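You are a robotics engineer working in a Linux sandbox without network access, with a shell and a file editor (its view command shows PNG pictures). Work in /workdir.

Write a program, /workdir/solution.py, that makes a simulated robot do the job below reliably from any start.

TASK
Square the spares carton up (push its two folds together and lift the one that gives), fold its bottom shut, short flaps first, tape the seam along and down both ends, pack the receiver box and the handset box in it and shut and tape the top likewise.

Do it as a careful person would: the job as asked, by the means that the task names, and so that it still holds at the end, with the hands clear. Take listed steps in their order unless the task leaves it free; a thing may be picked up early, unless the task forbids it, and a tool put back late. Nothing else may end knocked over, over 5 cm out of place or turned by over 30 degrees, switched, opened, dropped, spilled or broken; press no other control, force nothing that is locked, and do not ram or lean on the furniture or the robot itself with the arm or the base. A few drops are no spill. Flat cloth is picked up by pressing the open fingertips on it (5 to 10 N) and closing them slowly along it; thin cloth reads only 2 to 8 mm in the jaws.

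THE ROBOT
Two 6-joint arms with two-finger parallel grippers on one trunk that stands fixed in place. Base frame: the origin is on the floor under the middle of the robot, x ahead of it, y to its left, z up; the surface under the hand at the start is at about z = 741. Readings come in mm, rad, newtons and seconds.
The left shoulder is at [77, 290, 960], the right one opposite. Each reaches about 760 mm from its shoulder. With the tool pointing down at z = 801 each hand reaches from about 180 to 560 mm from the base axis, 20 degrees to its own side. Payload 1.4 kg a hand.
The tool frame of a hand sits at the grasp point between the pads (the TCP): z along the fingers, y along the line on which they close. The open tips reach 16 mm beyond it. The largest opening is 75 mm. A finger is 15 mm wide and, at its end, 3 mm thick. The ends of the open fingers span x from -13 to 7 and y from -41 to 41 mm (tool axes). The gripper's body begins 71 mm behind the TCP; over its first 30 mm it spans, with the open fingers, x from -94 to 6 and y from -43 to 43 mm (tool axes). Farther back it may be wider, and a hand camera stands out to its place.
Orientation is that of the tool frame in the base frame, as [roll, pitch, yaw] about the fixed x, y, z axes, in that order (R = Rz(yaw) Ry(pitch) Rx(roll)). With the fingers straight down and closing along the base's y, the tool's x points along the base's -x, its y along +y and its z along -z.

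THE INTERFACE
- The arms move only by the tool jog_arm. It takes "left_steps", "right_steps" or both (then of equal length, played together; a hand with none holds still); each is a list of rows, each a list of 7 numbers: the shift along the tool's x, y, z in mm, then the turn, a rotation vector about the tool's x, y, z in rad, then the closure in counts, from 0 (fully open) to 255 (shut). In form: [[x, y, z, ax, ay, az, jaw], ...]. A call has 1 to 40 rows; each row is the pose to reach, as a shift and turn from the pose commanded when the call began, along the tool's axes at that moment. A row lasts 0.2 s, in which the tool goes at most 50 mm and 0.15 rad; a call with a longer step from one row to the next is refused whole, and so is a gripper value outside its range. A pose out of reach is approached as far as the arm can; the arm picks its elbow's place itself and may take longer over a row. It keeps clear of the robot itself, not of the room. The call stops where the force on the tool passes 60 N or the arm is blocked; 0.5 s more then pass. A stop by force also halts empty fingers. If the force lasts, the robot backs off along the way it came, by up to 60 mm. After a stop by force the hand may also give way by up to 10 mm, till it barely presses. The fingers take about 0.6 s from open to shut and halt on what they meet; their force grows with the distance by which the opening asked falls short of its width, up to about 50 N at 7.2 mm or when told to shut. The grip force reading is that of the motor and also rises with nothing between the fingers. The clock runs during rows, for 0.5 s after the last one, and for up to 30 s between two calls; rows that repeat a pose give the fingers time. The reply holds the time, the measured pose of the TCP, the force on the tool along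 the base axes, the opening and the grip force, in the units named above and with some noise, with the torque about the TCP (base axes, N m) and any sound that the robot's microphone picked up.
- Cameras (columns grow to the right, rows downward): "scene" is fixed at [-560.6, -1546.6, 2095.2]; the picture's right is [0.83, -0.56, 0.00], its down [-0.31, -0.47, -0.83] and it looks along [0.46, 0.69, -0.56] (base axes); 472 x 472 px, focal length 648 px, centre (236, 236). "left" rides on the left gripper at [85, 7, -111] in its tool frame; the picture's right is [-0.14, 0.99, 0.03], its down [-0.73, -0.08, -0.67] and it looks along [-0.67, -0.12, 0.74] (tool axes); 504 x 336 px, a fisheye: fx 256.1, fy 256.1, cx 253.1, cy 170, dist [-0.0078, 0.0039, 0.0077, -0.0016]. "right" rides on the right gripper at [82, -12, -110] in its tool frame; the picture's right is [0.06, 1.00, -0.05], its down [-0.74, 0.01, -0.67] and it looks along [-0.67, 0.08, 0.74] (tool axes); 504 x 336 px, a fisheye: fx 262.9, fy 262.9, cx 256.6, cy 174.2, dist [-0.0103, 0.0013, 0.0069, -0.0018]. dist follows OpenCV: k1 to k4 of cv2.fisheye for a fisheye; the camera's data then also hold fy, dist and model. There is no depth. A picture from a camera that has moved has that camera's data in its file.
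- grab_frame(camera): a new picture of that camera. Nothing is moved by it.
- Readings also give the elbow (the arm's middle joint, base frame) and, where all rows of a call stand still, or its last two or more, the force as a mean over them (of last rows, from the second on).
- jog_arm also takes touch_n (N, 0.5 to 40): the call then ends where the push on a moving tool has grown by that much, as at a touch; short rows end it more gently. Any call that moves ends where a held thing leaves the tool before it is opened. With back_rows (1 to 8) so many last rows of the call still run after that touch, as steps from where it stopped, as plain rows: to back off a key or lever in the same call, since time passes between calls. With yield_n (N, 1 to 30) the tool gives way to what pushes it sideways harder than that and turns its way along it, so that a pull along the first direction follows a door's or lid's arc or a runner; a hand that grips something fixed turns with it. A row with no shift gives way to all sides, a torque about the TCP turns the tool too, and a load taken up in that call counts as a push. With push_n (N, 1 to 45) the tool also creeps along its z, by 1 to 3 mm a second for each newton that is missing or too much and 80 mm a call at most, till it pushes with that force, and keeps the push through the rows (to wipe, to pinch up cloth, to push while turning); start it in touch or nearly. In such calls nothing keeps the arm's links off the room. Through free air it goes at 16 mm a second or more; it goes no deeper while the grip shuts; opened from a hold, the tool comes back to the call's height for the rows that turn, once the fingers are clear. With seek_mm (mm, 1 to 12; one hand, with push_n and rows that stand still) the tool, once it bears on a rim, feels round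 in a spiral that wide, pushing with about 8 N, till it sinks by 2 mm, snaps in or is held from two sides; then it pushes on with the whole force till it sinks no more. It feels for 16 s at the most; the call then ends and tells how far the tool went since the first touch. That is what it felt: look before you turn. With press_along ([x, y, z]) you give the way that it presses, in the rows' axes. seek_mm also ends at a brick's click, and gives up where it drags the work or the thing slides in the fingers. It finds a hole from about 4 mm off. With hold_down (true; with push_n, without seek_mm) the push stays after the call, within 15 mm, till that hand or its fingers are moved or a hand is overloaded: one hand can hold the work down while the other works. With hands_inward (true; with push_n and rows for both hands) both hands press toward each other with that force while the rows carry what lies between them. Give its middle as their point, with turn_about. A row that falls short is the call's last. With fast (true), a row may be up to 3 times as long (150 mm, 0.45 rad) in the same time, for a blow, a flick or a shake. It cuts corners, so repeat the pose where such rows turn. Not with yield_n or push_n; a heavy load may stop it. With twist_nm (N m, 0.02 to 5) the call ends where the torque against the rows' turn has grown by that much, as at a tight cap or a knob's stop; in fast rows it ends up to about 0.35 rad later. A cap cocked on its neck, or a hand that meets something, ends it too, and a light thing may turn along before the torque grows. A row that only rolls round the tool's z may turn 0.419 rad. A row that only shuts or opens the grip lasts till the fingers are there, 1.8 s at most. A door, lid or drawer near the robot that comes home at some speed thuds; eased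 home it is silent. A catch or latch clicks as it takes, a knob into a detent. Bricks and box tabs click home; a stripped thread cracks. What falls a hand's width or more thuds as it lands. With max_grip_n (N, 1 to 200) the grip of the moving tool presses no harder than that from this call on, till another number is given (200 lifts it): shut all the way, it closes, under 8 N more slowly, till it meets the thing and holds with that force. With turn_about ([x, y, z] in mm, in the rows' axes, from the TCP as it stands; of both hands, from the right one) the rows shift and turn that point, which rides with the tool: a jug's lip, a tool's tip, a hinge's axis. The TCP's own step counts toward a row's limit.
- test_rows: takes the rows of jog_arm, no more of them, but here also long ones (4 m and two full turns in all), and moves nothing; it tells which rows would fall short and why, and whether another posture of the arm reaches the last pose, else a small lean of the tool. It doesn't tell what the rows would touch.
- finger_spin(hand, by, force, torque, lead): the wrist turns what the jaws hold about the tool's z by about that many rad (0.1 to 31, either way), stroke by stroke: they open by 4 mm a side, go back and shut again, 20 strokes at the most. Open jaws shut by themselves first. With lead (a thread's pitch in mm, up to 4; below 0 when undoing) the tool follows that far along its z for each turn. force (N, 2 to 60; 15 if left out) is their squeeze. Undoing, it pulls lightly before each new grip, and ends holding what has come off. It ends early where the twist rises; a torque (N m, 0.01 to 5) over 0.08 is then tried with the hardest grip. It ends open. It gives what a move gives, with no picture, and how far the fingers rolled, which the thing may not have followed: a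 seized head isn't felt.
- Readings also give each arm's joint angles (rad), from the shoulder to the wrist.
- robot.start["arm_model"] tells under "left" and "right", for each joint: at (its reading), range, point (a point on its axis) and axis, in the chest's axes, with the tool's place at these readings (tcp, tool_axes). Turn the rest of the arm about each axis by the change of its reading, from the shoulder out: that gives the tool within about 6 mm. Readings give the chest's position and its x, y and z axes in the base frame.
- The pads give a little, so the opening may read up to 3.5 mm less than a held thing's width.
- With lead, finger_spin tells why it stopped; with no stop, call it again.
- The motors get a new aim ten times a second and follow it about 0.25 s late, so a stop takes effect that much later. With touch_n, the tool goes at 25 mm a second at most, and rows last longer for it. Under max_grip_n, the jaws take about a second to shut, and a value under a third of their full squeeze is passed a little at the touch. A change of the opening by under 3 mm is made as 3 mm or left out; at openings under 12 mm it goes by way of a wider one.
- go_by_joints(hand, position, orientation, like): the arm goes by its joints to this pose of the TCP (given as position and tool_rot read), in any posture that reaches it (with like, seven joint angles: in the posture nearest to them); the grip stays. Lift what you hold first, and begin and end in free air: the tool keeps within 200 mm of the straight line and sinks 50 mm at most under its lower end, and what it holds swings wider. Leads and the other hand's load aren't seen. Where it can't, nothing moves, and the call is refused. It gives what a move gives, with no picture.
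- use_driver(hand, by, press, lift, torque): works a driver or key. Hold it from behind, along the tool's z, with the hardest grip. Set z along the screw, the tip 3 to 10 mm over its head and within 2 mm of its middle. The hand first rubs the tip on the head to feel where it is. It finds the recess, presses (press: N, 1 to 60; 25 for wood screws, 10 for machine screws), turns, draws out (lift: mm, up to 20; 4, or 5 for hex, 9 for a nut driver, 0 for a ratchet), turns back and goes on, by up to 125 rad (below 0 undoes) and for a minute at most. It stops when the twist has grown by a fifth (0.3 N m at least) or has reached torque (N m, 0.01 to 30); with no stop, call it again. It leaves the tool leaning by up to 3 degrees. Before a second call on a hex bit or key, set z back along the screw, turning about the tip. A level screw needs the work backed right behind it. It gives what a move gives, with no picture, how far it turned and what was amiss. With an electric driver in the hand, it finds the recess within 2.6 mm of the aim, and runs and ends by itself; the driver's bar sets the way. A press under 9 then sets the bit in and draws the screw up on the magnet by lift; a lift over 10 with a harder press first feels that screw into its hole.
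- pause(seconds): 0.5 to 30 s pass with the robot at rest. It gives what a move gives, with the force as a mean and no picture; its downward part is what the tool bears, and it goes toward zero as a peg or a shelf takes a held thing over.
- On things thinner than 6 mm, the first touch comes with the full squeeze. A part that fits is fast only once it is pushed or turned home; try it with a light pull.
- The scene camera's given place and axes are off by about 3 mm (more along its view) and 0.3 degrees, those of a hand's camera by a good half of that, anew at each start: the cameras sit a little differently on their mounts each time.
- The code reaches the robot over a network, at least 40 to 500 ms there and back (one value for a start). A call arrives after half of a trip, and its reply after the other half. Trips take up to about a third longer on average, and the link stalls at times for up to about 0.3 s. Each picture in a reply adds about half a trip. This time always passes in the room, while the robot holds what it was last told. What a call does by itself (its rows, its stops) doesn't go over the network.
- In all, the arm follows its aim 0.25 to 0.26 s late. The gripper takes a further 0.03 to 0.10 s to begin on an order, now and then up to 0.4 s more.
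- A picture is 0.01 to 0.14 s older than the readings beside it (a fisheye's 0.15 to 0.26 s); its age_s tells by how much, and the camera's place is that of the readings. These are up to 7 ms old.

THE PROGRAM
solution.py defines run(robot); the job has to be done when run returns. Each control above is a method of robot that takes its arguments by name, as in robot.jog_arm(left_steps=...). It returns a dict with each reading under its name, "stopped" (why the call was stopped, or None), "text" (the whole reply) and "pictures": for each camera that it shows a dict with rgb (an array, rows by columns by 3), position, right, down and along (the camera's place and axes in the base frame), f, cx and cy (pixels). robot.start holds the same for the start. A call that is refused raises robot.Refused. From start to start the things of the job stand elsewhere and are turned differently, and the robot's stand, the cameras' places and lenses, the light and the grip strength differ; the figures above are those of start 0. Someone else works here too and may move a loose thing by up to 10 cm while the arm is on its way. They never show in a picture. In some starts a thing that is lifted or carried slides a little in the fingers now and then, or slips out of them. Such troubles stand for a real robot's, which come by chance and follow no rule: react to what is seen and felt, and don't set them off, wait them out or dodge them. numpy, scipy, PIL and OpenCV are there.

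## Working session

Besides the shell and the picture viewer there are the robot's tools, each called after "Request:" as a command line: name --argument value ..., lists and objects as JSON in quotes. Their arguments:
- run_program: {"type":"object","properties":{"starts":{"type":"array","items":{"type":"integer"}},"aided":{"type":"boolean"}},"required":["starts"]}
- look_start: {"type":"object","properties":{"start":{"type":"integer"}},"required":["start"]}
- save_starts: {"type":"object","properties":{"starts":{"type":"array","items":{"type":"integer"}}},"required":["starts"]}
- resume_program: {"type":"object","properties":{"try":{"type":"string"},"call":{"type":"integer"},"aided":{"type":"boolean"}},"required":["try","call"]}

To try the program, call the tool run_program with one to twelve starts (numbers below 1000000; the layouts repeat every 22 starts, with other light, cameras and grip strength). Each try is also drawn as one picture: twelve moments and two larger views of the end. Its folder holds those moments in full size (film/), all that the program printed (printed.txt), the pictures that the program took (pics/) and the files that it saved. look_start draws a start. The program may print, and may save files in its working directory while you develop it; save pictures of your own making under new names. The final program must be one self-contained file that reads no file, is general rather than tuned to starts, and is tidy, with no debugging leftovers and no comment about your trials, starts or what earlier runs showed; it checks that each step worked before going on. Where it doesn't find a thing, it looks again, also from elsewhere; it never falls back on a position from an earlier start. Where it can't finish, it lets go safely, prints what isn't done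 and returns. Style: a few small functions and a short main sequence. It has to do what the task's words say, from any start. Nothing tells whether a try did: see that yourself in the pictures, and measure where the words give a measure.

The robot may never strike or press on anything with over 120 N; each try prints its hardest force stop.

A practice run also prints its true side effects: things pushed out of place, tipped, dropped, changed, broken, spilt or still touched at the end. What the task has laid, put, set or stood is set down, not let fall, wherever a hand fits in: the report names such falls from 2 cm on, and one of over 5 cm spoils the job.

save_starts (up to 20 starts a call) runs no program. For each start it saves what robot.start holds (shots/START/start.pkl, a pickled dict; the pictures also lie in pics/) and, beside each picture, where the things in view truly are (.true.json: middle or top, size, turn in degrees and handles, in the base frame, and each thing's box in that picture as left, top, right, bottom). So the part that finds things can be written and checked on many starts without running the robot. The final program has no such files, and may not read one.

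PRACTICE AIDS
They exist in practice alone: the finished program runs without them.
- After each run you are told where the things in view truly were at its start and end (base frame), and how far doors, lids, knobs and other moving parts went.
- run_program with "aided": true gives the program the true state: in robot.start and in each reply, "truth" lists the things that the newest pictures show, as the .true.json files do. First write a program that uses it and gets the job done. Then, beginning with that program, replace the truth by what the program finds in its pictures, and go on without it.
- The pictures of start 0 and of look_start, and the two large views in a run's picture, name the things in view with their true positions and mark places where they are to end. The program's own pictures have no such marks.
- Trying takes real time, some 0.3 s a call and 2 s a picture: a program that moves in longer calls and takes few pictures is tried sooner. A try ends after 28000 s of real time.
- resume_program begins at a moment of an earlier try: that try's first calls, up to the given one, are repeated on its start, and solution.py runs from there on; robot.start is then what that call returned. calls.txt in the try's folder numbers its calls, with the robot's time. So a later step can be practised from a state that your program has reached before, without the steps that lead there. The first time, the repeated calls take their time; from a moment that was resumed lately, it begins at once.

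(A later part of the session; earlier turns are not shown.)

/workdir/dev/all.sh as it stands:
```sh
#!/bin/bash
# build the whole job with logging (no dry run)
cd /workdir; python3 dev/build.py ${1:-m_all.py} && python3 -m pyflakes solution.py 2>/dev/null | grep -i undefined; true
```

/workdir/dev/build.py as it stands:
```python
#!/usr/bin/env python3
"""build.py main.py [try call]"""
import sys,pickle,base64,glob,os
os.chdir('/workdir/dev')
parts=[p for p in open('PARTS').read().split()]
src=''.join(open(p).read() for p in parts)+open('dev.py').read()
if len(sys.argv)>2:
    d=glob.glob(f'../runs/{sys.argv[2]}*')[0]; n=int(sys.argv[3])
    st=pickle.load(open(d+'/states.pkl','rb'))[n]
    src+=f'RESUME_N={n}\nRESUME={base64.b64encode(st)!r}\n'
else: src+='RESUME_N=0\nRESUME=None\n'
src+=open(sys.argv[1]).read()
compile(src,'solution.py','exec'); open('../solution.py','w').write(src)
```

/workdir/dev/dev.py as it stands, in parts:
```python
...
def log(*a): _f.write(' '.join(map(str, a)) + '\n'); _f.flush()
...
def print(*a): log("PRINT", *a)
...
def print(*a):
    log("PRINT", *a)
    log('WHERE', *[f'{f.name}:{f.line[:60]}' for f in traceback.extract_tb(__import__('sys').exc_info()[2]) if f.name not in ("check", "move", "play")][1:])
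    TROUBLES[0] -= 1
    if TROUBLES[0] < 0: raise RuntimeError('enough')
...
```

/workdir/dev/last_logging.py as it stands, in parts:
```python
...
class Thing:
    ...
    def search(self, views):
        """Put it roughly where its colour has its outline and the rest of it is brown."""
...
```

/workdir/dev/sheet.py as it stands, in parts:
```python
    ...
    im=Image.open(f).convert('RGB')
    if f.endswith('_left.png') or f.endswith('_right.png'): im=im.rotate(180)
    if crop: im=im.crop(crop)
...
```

View /workdir/v/ends.png

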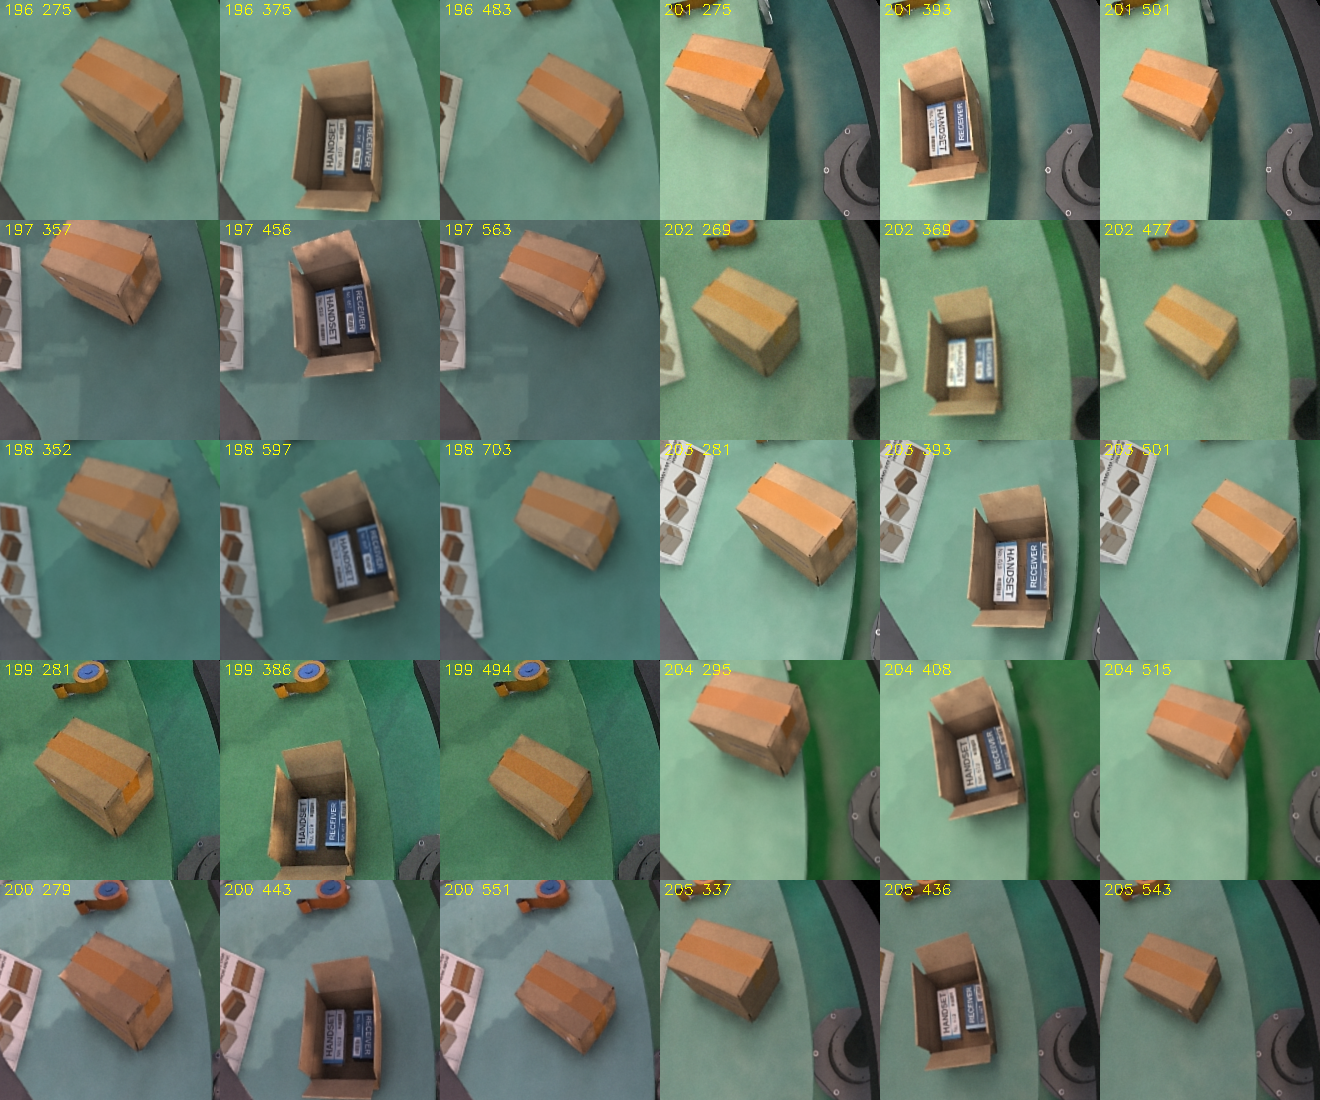

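```bash
cd /workdir && for d in runs/116_*; do echo -n "$(ls $d/pics | tail -1) "; done; echo; ls runs/116_start181/pics | grep png | sed 's/_left.png/L/;s/_right.png/R/' | sed -n '36,300p' | tr '\n' ' '; echo; ls runs/117_start200/pics | grep png | sed 's/_left.png/L/;s/_right.png/R/' | awk '$0+0>330 && $0+0<445' | tr '\n' ' '; echo;  ls runs/117_start198/pics | grep png | sed 's/_left.png/L/;s/_right.png/R/' | awk '$0+0>505 && $0+0<598' | tr '\n' ' '; echo; ls runs/117_start205/pics | grep png | sed 's/_left.png/L/;s/_right.png/R/' | awk '$0+0>60 && $0+0<165' | tr '\n' ' '
```

```text
391_right.png 377_right.png 386_right.png 408_right.png 371_right.png 404_right.png 402_right.png 399_right.png 433_left.png 401_right.png 
065L 076L 080R 089R 093L 104L 107L 108R 114L 115R 119R 129R 132L 133R 135L 136R 138L 139R 161L 162R 164L 165R 175L 176R 178L 179R 201L 202R 219L 220R 222L 223R 225L 226R 228L 229R 232L 233R 235L 236R 238L 239R 241L 242R 244L 245R 248L 249R 251L 252R 254L 255R 257L 258R 260L 261R 264L 265R 267L 268R 270L 271R 293L 294R 310L 311R 313L 314R 316L 317R 319L 320R 322L 323R 325L 326R 329L 330R 332L 333R 335L 336R 338L 339R 341L 342R 344L 345R 347L 348R 350L 351R 354L 355R 357L 358R 360L 361R 382L 383R 398L 399R 
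331L 332R 333L 334R 337L 343R 351L 352R 353L 354R 357L 358R 359L 360R 362L 371L 372R 374L 375R 378L 379R 381L 382R 384L 385R 387L 388R 390L 391R 393L 394R 396L 397R 399L 400R 402L 403R 405L 406R 409L 410R 412L 413R 415L 416R 418L 419R 421L 422R 423L 424R 426L 433R 441L 442R 443L 444R 
506L 507R 508L 509R 511L 512R 513L 514R 516L 526L 527R 529L 530R 532L 533R 535L 536R 538L 539R 541L 542R 544L 545R 547L 548R 550L 551R 553L 554R 556L 557R 560L 561R 563L 564R 566L 567R 569L 570R 572L 573R 575L 576R 577L 578R 580L 586R 595L 596R 597L 
062R 065L 066R 070L 082L 083R 086L 087R 089L 090R 093L 094R 096L 097R 100L 101R 103L 104R 106L 107R 110L 111R 113L 115R 117L 118R 120L 121R 124L 125R 127L 128R 131L 132R 134L 135R 139L 149L 153L 163L 
```

```bash
cd /workdir && python3 - <<'E'
import glob,cv2,numpy as np
def get(d,n):
    im=cv2.imread(glob.glob(f'runs/{d}/pics/{n:03d}_*.png')[0]); cv2.putText(im,f'{d[-3:]} {n}',(3,16),0,0.6,(0,255,255),2); return im
a='116_start181'
cv2.imwrite('v/a.png',np.vstack([np.hstack([get(a,n) for n in r]) for r in ((178,201,202),(270,293,294),(360,382,398))]))
cv2.imwrite('v/b.png',np.vstack([np.hstack([get('117_start'+s,n) for s,n in r]) for r in ((('200',362),('198',516),('205',70)),(('200',426),('198',580),('205',139)))]))
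E
```

```text
(no output)
```

View /workdir/v/a.png

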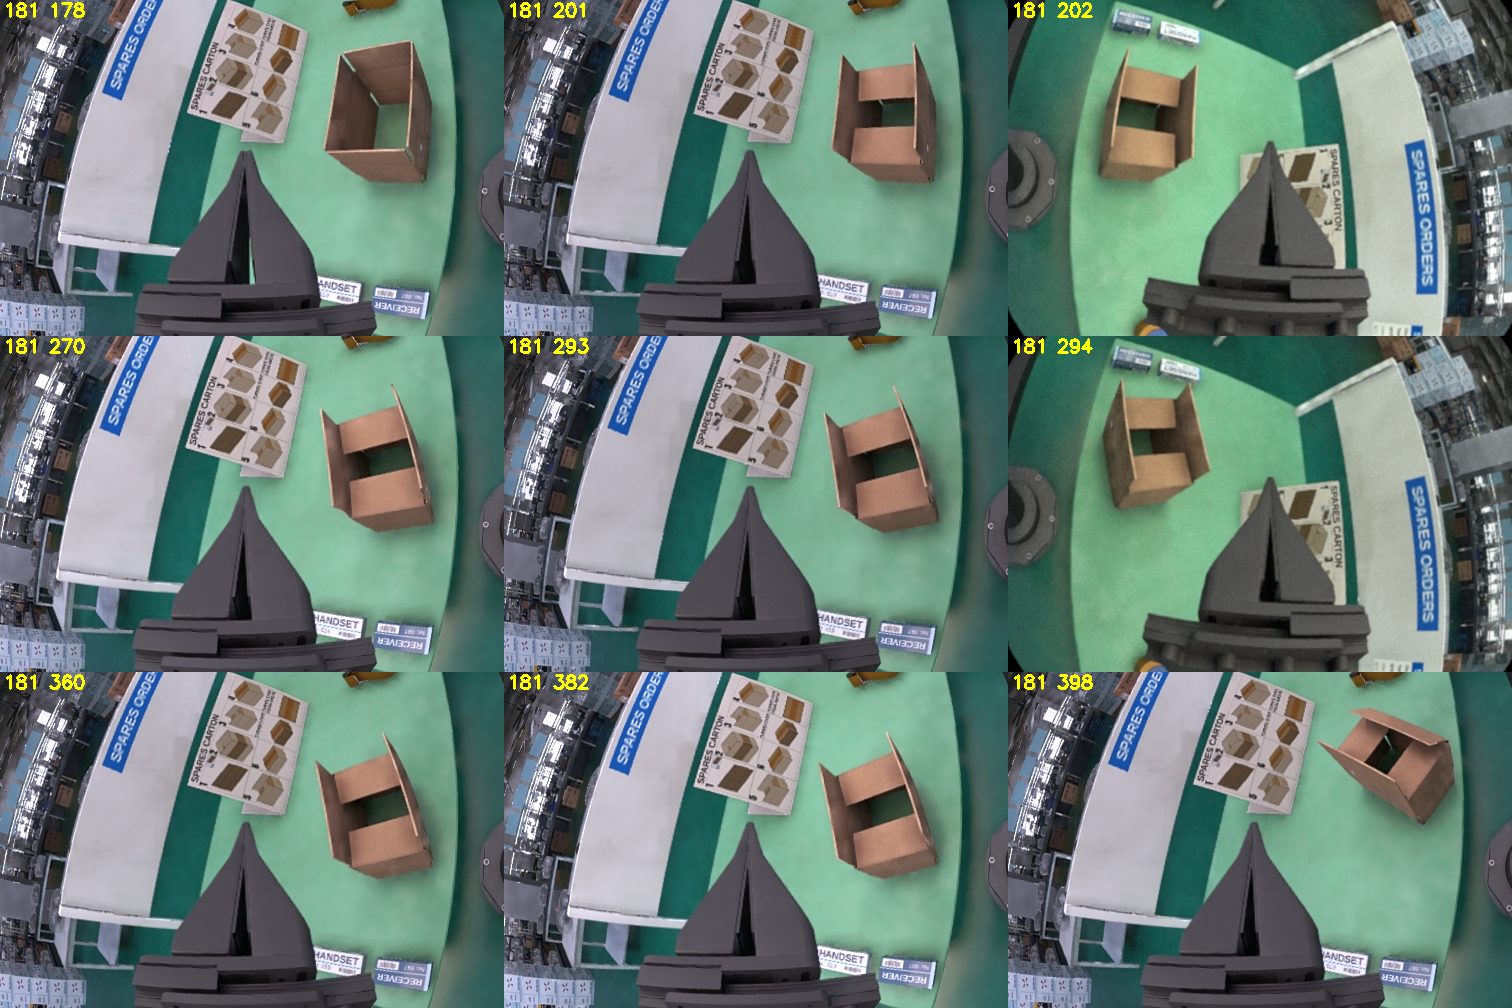

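View /workdir/v/b.png

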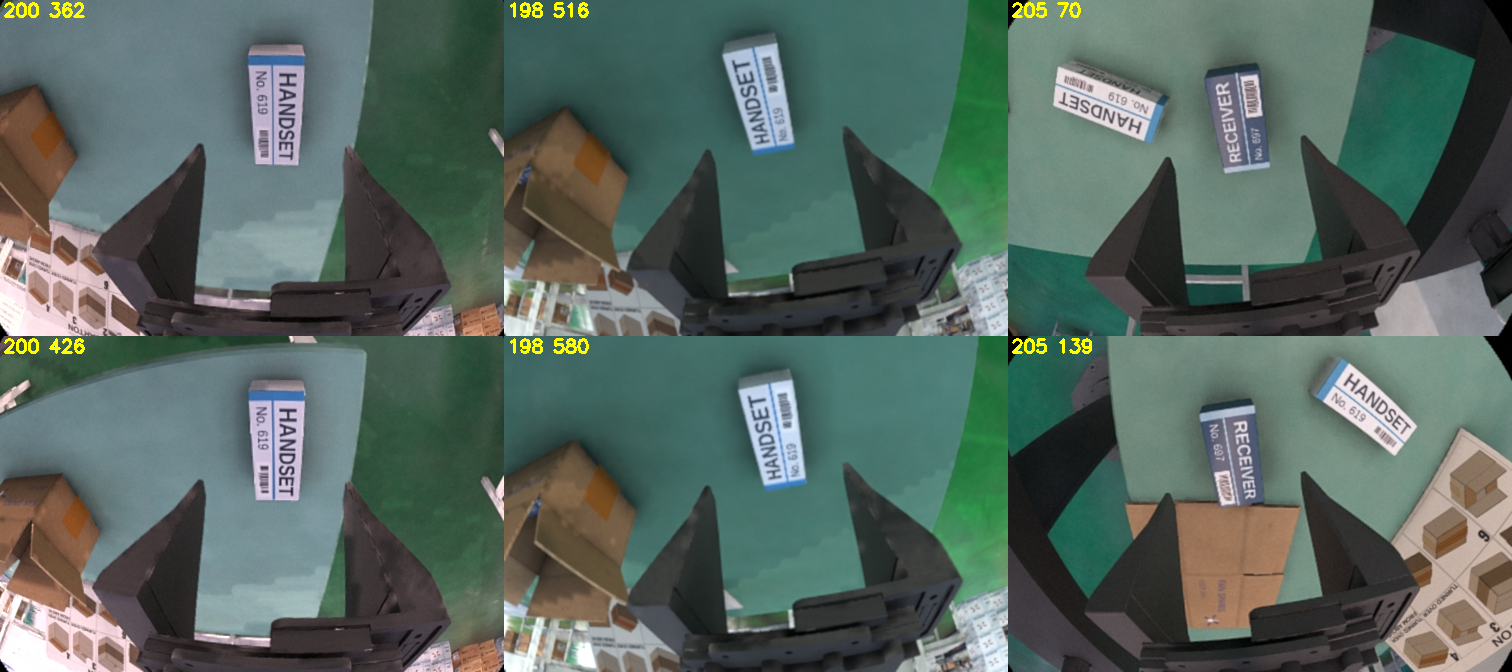

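```bash
cd /workdir && dev/all.sh && wc -l solution.py
```

```text
1594 solution.py
```

Request:
run_program --starts '[181]' --aided true

```text
start 181: the program ran to its end; ended at 1660 s after 627 calls; force stops 0; side effects: none; picture: runs/118_start181/film.png
truly, at the start (base frame, mm): spares carton middle [544.0, -252.0, 740.0], turned -98.0 degrees; receiver box middle [484.0, -12.0, 757.0], turned 19.0 degrees; spares carton inside top [500.0, -245.0, 811.0], turned -98.0 degrees; handset box middle [663.0, 89.0, 754.0], turned -134.0 degrees; spares carton back bottom flap middle [439.0, -378.0, 749.0], turned to 0.0 degrees (shut 90.0, open 0.0); spares carton front bottom flap middle [459.0, -240.0, 740.0], turned to 0.0 degrees (shut 90.0, open 0.0); spares carton left bottom flap middle [467.0, -210.0, 746.0], turned to 0.0 degrees (shut 90.0, open 0.0); spares carton back wall middle [524.0, -390.0, 749.0], turned to 178.0 degrees (shut 90.0, open 0.0); spares carton left wall middle [548.0, -222.0, 746.0], turned to 2.0 degrees (shut 90.0, open 0.0); spares carton back top flap middle [610.0, -402.0, 749.0], turned to 0.0 degrees (shut 90.0, open 0.0); spares carton front top flap middle [630.0, -264.0, 740.0], turned to 0.0 degrees (shut 90.0, open 0.0); spares carton left top flap middle [630.0, -234.0, 746.0], turned to 0.0 degrees (shut 90.0, open 0.0)
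truly, at the end (base frame, mm): spares carton middle [521.0, -40.0, 790.0], turned -35.0 degrees; spares carton back top flap middle [457.0, -127.0, 841.0], turned to 90.5 degrees (shut 90.0, open 0.0); spares carton back wall middle [437.0, -156.0, 790.0], turned to 89.5 degrees (shut 90.0, open 0.0); spares carton right top flap middle [533.0, -136.0, 836.0], turned to 91.9 degrees (shut 90.0, open 0.0); spares carton left top flap middle [425.0, -60.0, 835.0], turned to 92.8 degrees (shut 90.0, open 0.0); spares carton front top flap middle [500.0, -69.0, 841.0], turned to 90.5 degrees (shut 90.0, open 0.0); spares carton left wall middle [396.0, -39.0, 790.0], turned to 90.5 degrees (shut 90.0, open 0.0)
truly, parts that move: spares carton back bottom flap turns from 90 (shut) to 0 (open) degrees: 0 at the start, 0 to 90.6 on the way, 90 at the end; spares carton front bottom flap turns from 90 (shut) to 0 (open) degrees: 0 at the start, -0.5 to 90.7 on the way, 90 at the end; spares carton left bottom flap turns from 90 (shut) to 0 (open) degrees: 0 at the start, -0.1 to 152 on the way, 89.7 at the end; spares carton back wall turns from 90 (shut) to 0 (open) degrees: 178 at the start, 45 to 178 on the way, 89.5 at the end; spares carton left wall turns from 90 (shut) to 0 (open) degrees: 2 at the start, 2 to 135 on the way, 90.5 at the end; spares carton back top flap turns from 90 (shut) to 0 (open) degrees: 0 at the start, -11.7 to 90.5 on the way, 90.5 at the end; spares carton front top flap turns from 90 (shut) to 0 (open) degrees: 0 at the start, -9.1 to 90.5 on the way, 90.5 at the end; spares carton left top flap turns from 90 (shut) to 0 (open) degrees: 0 at the start, -75.3 to 153.3 on the way, 92.8 at the end
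```

```bash
cd /workdir && cp dev/final_v4.py solution.py; grep -n "gives\|fold_long_flap\|PRINT" runs/118_start181/log.txt | grep -v WHERE | cut -c1-210 | sed -n 9,62p
```

```text
140:#125 gives 290 L [448. 127. 737.] e [-3  3  2] w0 f [ 1 -9 -8] R [ 447. -164.  835.] e [  2 -31   4] w71 f [ 0 14 -4]
142:#126 gives 294 R [ 447. -214.  747.] e [1 0 1] w69
144:#127 gives 296 L [448. 127. 737.] e [-3  3  3] w0 f [ 1 -3 -4] R [ 447. -257.  753.] e [-3  0 -1] w69
146:#128 gives 297 R [ 447. -247.  742.] e [0 0 0] w69
147:#129 gives 298 R [ 447. -232.  742.] e [-2  0  0] w69
148:#130 gives 299 R [ 447. -209.  743.] e [-3 -5 -1] w70
150:#131 gives 300 L [448. 127. 737.] e [-3  3  3] w0 f [ 1 -3 -4] R [ 447. -214.  743.] e [-2 -1 -2] w69
151:#132 gives 302 L [448. 127. 737.] e [-3  2  3] w0 f [ 1 -9 -8] R [ 447. -214.  743.] e [-3  2  0] w70 f [0 7 0]
152:#133 gives 305 L [448. 127. 737.] e [-3  1  3] w0 f [  1 -18 -16] R [ 447. -213.  761.] e [-2  2  1] w71 f [ 0 18  0]
154:#134 gives 306 L [448. 127. 737.] e [-3  1  3] w0 f [  1 -18 -16] R [ 447. -208.  776.] e [-1  0  2] w71 f [ 1 18 -1]
156:#135 gives 308 L [448. 127. 737.] e [-2  2  3] w0 f [  1 -13 -12] R [ 447. -195.  801.] e [ 0 -9  2] w71 f [ 0 14 -2]
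158:#136 gives 309 L [448. 127. 737.] e [-2  3  3] w0 f [ 1 -9 -9] R [ 447. -164.  835.] e [  0 -30   3] w71 f [ 0 13 -3]
160:#137 gives 314 R [ 447. -214.  743.] e [1 0 1] w69
162:#138 gives 315 L [448. 127. 737.] e [-2  3  3] w0 f [ 1 -3 -4] R [ 447. -257.  749.] e [-3  0 -1] w69
164:#139 gives 316 R [ 447. -247.  746.] e [-2  1 -1] w69
165:#140 gives 317 R [ 447. -232.  747.] e [-3  0 -1] w69
166:#141 gives 319 R [ 447. -209.  747.] e [-2 -5  1] w70
168:#142 gives 320 L [448. 127. 737.] e [-2  3  3] w0 f [ 1 -3 -4] R [ 447. -214.  746.] e [-1 -1 -1] w69
169:#143 gives 322 L [448. 127. 737.] e [-2  3  3] w0 f [ 1 -9 -8] R [ 447. -214.  746.] e [-1  2  0] w70 f [0 7 0]
171:#144 gives 324 L [448. 127. 737.] e [-3  1  2] w0 f [  1 -18 -16] R [ 447. -213.  761.] e [-2  3  1] w71 f [ 0 18  0]
173:#145 gives 326 L [448. 127. 737.] e [-3  1  2] w0 f [  1 -18 -16] R [ 447. -208.  776.] e [-1  3  4] w71 f [ 0 18 -2]
175:#146 gives 327 L [448. 127. 737.] e [-3  2  3] w0 f [  1 -13 -12] R [ 447. -195.  801.] e [-1  1  6] w70 f [ 1 12 -3]
177:#147 gives 329 L [448. 127. 737.] e [-2  3  2] w0 f [ 1 -9 -8] R [ 447. -164.  835.] e [-1  0 11] w70 f [ 0  8 -5]
253:#197 gives 492 L [ 395. -137.  958.] e [-5 -1  4] w3 f [  4  -5 -13]
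255:#198 gives 494 L [ 411. -120.  953.] e [-6  2  3] w3 f [  5  -7 -14]
257:#199 gives 497 L [ 425. -106.  937.] e [-10   2   2] w3 f [  5  -8 -14]
259:#200 gives 500 L [432. -99. 915.] e [-11   3   3] w3 f [  5  -8 -13]
280:#212 gives 539 L [497. -35. 958.] e [12  2 37] w3 f [  6  -7 -17]
289:PRINT Trouble: the long flap sticks.
345:#277 gives 674 L [497. -35. 958.] e [25  6 56] w3 f [  1  -5 -17]
354:PRINT Trouble: the long flap sticks.
412:#342 gives 811 L [497. -35. 958.] e [-2  3  6] w3 f [  6  -6 -13]
414:#343 gives 814 L [480. -51. 953.] e [-2  5  4] w3 f [  6  -4 -13]
416:#344 gives 816 L [466. -65. 937.] e [ 0 13 -3] w3 f [  6  -5 -13]
418:#345 gives 819 L [459. -72. 915.] e [-3 12 -1] w3 f [  8  -6 -12]
713:#545 gives 1413 L [ 395. -137.  889.] e [-9 -1  0] w3 f [  6  -6 -14]
715:#546 gives 1416 L [ 411. -120.  884.] e [-13  -2  -1] w3 f [  4  -4 -14]
717:#547 gives 1418 L [ 425. -106.  868.] e [-14  -3   0] w3 f [  3  -3 -13]
719:#548 gives 1421 L [432. -99. 846.] e [-16  -4   2] w3 f [  3  -2 -12]
737:#560 gives 1460 L [497. -35. 889.] e [ 6 12  4] w3 f [  5  -7 -14]
739:#561 gives 1463 L [480. -51. 884.] e [ 7 15  0] w3 f [  1  -4 -12]
741:#562 gives 1466 L [466. -65. 868.] e [ 8 16  1] w3 f [ -1  -3 -11]
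743:#563 gives 1468 L [459. -72. 846.] e [ 9 18  2] w3 f [ -2  -2 -11]
```

```bash
cd /workdir && sed -n '246,254p;268,288p;334,352p;402,413p' runs/118_start181/log.txt | cut -c1-230; grep -n "e {" dev/dev.py | cut -c1-260; grep -n "' e '\|e \[" dev/dev.py | cut -c1-260; echo; python3 - <<'E'
import glob,re,numpy as np
out=[]
for f in sorted(glob.glob('/workdir/runs/*/log.txt')):
    if int(f.split('/')[-2][:3])<94: continue
    L=[l for l in open(f) if l.startswith('#')]
    for a,b in zip(L,L[1:]):
        if ' fold_long_flap ' in a and ' gives ' in b:
            g=lambda l:list(map(int,re.search(r' e \[([^\]]*)\]',l)[1].split()))
            out.append((np.linalg.norm(g(b)),f.split('/')[-2],b.split()[0],g(a),g(b)))
print(len(out),np.percentile([o[0] for o in out],[50,90,98]))
for o in sorted(out)[-9:]: print(o)
E
```

```text
   SEEN carton [468.6  -9.4] -87.8 err [3.1 2.1] -0.9 clarity 0.97
   SIZES [53.3  4.9 -2.1]
#193 fold_long_fl 482 L [ 391.  149. 1018.] e [0 2 1] w36
#194 fold_long_fl 484 L [393.  79. 958.] e [-1  0 -2] w36
#195 fold_long_fl 487 L [393.  79. 958.] e [-1  0 -3] w3
#196 fold_long_fl 490 L [ 395. -137.  958.] e [-3  3  3] w3 f [ 5 -5 -3]
         bT=5 lB=92 rB=94 spa[452, -198, 863]y-44t90 rec[442, 350, 757]y1t0 han[608, 356, 754]y-179t0 blu[478, -544, 767]y48t0
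#197 gives 492 L [ 395. -137.  958.] e [-5 -1  4] w3 f [  4  -5 -13]
         bT=5 lB=92 lW=89 rB=94 rW=89 spa[452, -198, 863]y-44t90 rec[442, 350, 757]y1t0 han[608, 356, 754]y-179t0 blu[478, -544, 767]y48t0
#205 see_carton 521 L [ 454.  193. 1278.] e [-1 -2 -2] w0 R [ 458. -187. 1273.] e [-1 -1  1] w0
         fB=43 lB=92 rB=94 rW=87 spa[432, -157, 859]y-39t90 rec[442, 350, 757]y1t0 han[608, 356, 754]y-179t0
         fB=43 lB=92 rB=94 spa[432, -157, 859]y-39t90 rec[442, 350, 757]y1t0 han[608, 356, 754]y-179t0
   SEEN carton [ 480.6 -103.2] -40.4 err [0.6 0.3] -1.2 clarity 0.95
   SIZES [87.9 54.9 -3.3]
#208 fold_long_fl 531 L [ 405.   56. 1018.] e [0 2 1] w34
         bT=5 fB=43 lB=92 lW=87 rB=94 spa[432, -157, 859]y-39t90 rec[442, 350, 757]y1t0 han[608, 356, 754]y-179t0
#209 fold_long_fl 533 L [458.  11. 958.] e [-2  1  1] w34 f [ 2 -2 -1]
#210 fold_long_fl 535 L [458.  11. 958.] e [-2  1  1] w3
         bT=5 fB=43 lB=92 lW=88 rB=94 spa[431, -157, 859]y-39t90 rec[442, 350, 757]y1t0 han[608, 356, 754]y-179t0
#211 fold_long_fl 537 L [497. -35. 958.] e [10  5 36] w3 f [ 7 -9 -8]
         bT=5 fB=43 lB=92 lW=89 rB=94 spa[458, -178, 880]y-41t90 rec[442, 350, 757]y1t0 han[608, 356, 754]y-179t0
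#212 gives 539 L [497. -35. 958.] e [12  2 37] w3 f [  6  -7 -17]
         bB=2 bT=5 fB=43 lB=92 rB=94 spa[460, -178, 881]y-41t90 rec[442, 350, 757]y1t0 han[608, 356, 754]y-179t0
#213 fold_long_fl 540 L [497. -35. 958.] e [12  2 37] w3 f [  6  -7 -17]
#214 fold_long_fl 542 L [497. -35. 958.] e [12  3 37] w3 f [ 6 -8 -7]
         bB=2 bT=5 fB=43 lB=92 lW=89 rB=94 spa[460, -179, 881]y-41t90 rec[442, 350, 757]y1t0 han[608, 356, 754]y-179t0
#215 fold_long_fl 546 L [532.  81. 958.] e [ 2 -1  9] w24
         bT=4 fB=43 fT=2 lB=92 lW=87 rB=94 spa[406, 0, 859]y-87t88 rec[442, 350, 757]y1t0 han[608, 356, 754]y-179t0
#216 fold_long_fl 548 L [ 532.  136. 1048.] e [0 2 2] w24
         bT=4 fB=43 lB=92 rB=94 spa[424, 3, 859]y-77t90 rec[442, 350, 757]y1t0 han[608, 356, 754]y-179t0
   SIZES [141.1  54.4  34.5]
#270 see_carton 654 L [ 454.  193. 1278.] e [ 0 -1  3] w0 R [ 458. -187. 1273.] e [ 4  0 -2] w0 f [-2 -2  0]
         fB=43 lB=92 rB=94 spa[424, 3, 859]y-77t90 rec[442, 350, 757]y1t0 han[608, 356, 754]y-179t0
   SEEN carton [497.8  21.4] -78.1 err [4.3 2.4] -0.9 clarity 0.97
   SIZES [53.2 49.7 -0.1]
#273 fold_long_fl 665 L [ 535.  194. 1018.] e [ 0 -2  1] w36
         bT=4 fB=43 lB=92 rB=94 spa[424, 3, 859]y-77t90 rec[442, 350, 757]y1t0 han[608, 356, 754]y-179t0
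#274 fold_long_fl 667 L [549. 125. 958.] e [-2 -1  1] w36
#275 fold_long_fl 669 L [549. 125. 958.] e [-3 -1  0] w3
#276 fold_long_fl 672 L [497. -35. 958.] e [24 10 55] w3 f [ 5 -8 -9]
         bB=2 bT=2 fB=43 fT=10 lB=92 lW=87 rB=94 rW=87 spa[443, -140, 891]y-40t88 rec[442, 350, 757]y1t0 han[608, 356, 754]y-179t0
#277 gives 674 L [497. -35. 958.] e [25  6 56] w3 f [  1  -5 -17]
         bB=2 bT=2 fB=43 fT=10 lB=92 lW=87 rB=94 rW=87 spa[445, -141, 891]y-40t88 rec[442, 350, 757]y1t0 han[608, 356, 754]y-179t0
#278 fold_long_fl 675 L [497. -35. 958.] e [26  6 56] w3 f [  1  -4 -16]
#279 fold_long_fl 677 L [497. -35. 958.] e [26  7 56] w3 f [ 1 -5 -7]
         bT=2 fB=43 fT=10 lB=92 lW=87 rB=94 rW=87 spa[445, -142, 891]y-39t88 rec[442, 350, 757]y1t0 han[608, 356, 754]y-179t0
#280 fold_long_fl 681 L [532.  81. 958.] e [ 1 -2  9] w24 f [ 0  1 -2]
         bB=2 bT=2 fB=43 fT=2 lB=92 lW=88 rB=94 rW=88 spa[386, 37, 864]y-85t90 rec[442, 350, 757]y1t0 han[608, 356, 754]y-179t0
#281 fold_long_fl 684 L [ 532.  136. 1048.] e [0 0 4] w24
         fB=43 lB=91 lW=88 rB=93 rW=88 spa[387, 32, 859]y-85t90 rec[442, 350, 757]y1t0 han[608, 356, 754]y-179t0
   SEEN carton [462.7  38.2] -86.6 err [4.2 2.7] -1.3 clarity 0.97
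   SIZES [58.4 48.1 -0.2]
#338 fold_long_fl 802 L [ 525.  203. 1018.] e [ 0 -1  0] w34
         bT=3 fB=43 lB=91 lW=88 rB=93 rW=88 spa[387, 32, 859]y-85t90 rec[442, 350, 757]y1t0 han[608, 356, 754]y-179t0
#339 fold_long_fl 804 L [529. 133. 958.] e [ 0  0 -1] w34
#340 fold_long_fl 806 L [529. 133. 958.] e [ 0  0 -3] w3
         bT=3 fB=43 lB=91 lW=88 rB=93 rW=88 spa[389, 33, 860]y-86t90 rec[442, 350, 757]y1t0 han[608, 356, 754]y-179t0
#341 fold_long_fl 809 L [497. -35. 958.] e [-3  5  4] w3 f [ 7 -7 -4]
         bT=6 fB=43 lB=91 lW=87 rB=93 rW=87 spa[448, -190, 865]y-45t91 rec[442, 350, 757]y1t0 han[608, 356, 754]y-179t0
#342 gives 811 L [497. -35. 958.] e [-2  3  6] w3 f [  6  -6 -13]
         bT=7 fB=43 lB=91 lW=87 rB=93 rW=87 spa[450, -190, 866]y-44t91 rec[442, 350, 757]y1t0 han[608, 356, 754]y-179t0
31:                            a = h.now(); o += [h.side[0].upper(), h.aim.tip.round(), 'e', (a.tip - h.aim.tip).round().astype(int), 'w%.0f' % h.width()] + (['f', h.felt().round().astype(int)] if abs(h.felt()).max() > 2 else [])
Traceback (most recent call last):
  File "<stdin>", line 10, in <module>
IndexError: index -1 is out of bounds for axis 0 with size 0
```

```bash
cd /workdir && cmp solution.py runs/117_start196/solution.py && cmp solution.py runs/115_start164/solution.py && echo "final file in place"
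```

```text
final file in place
```

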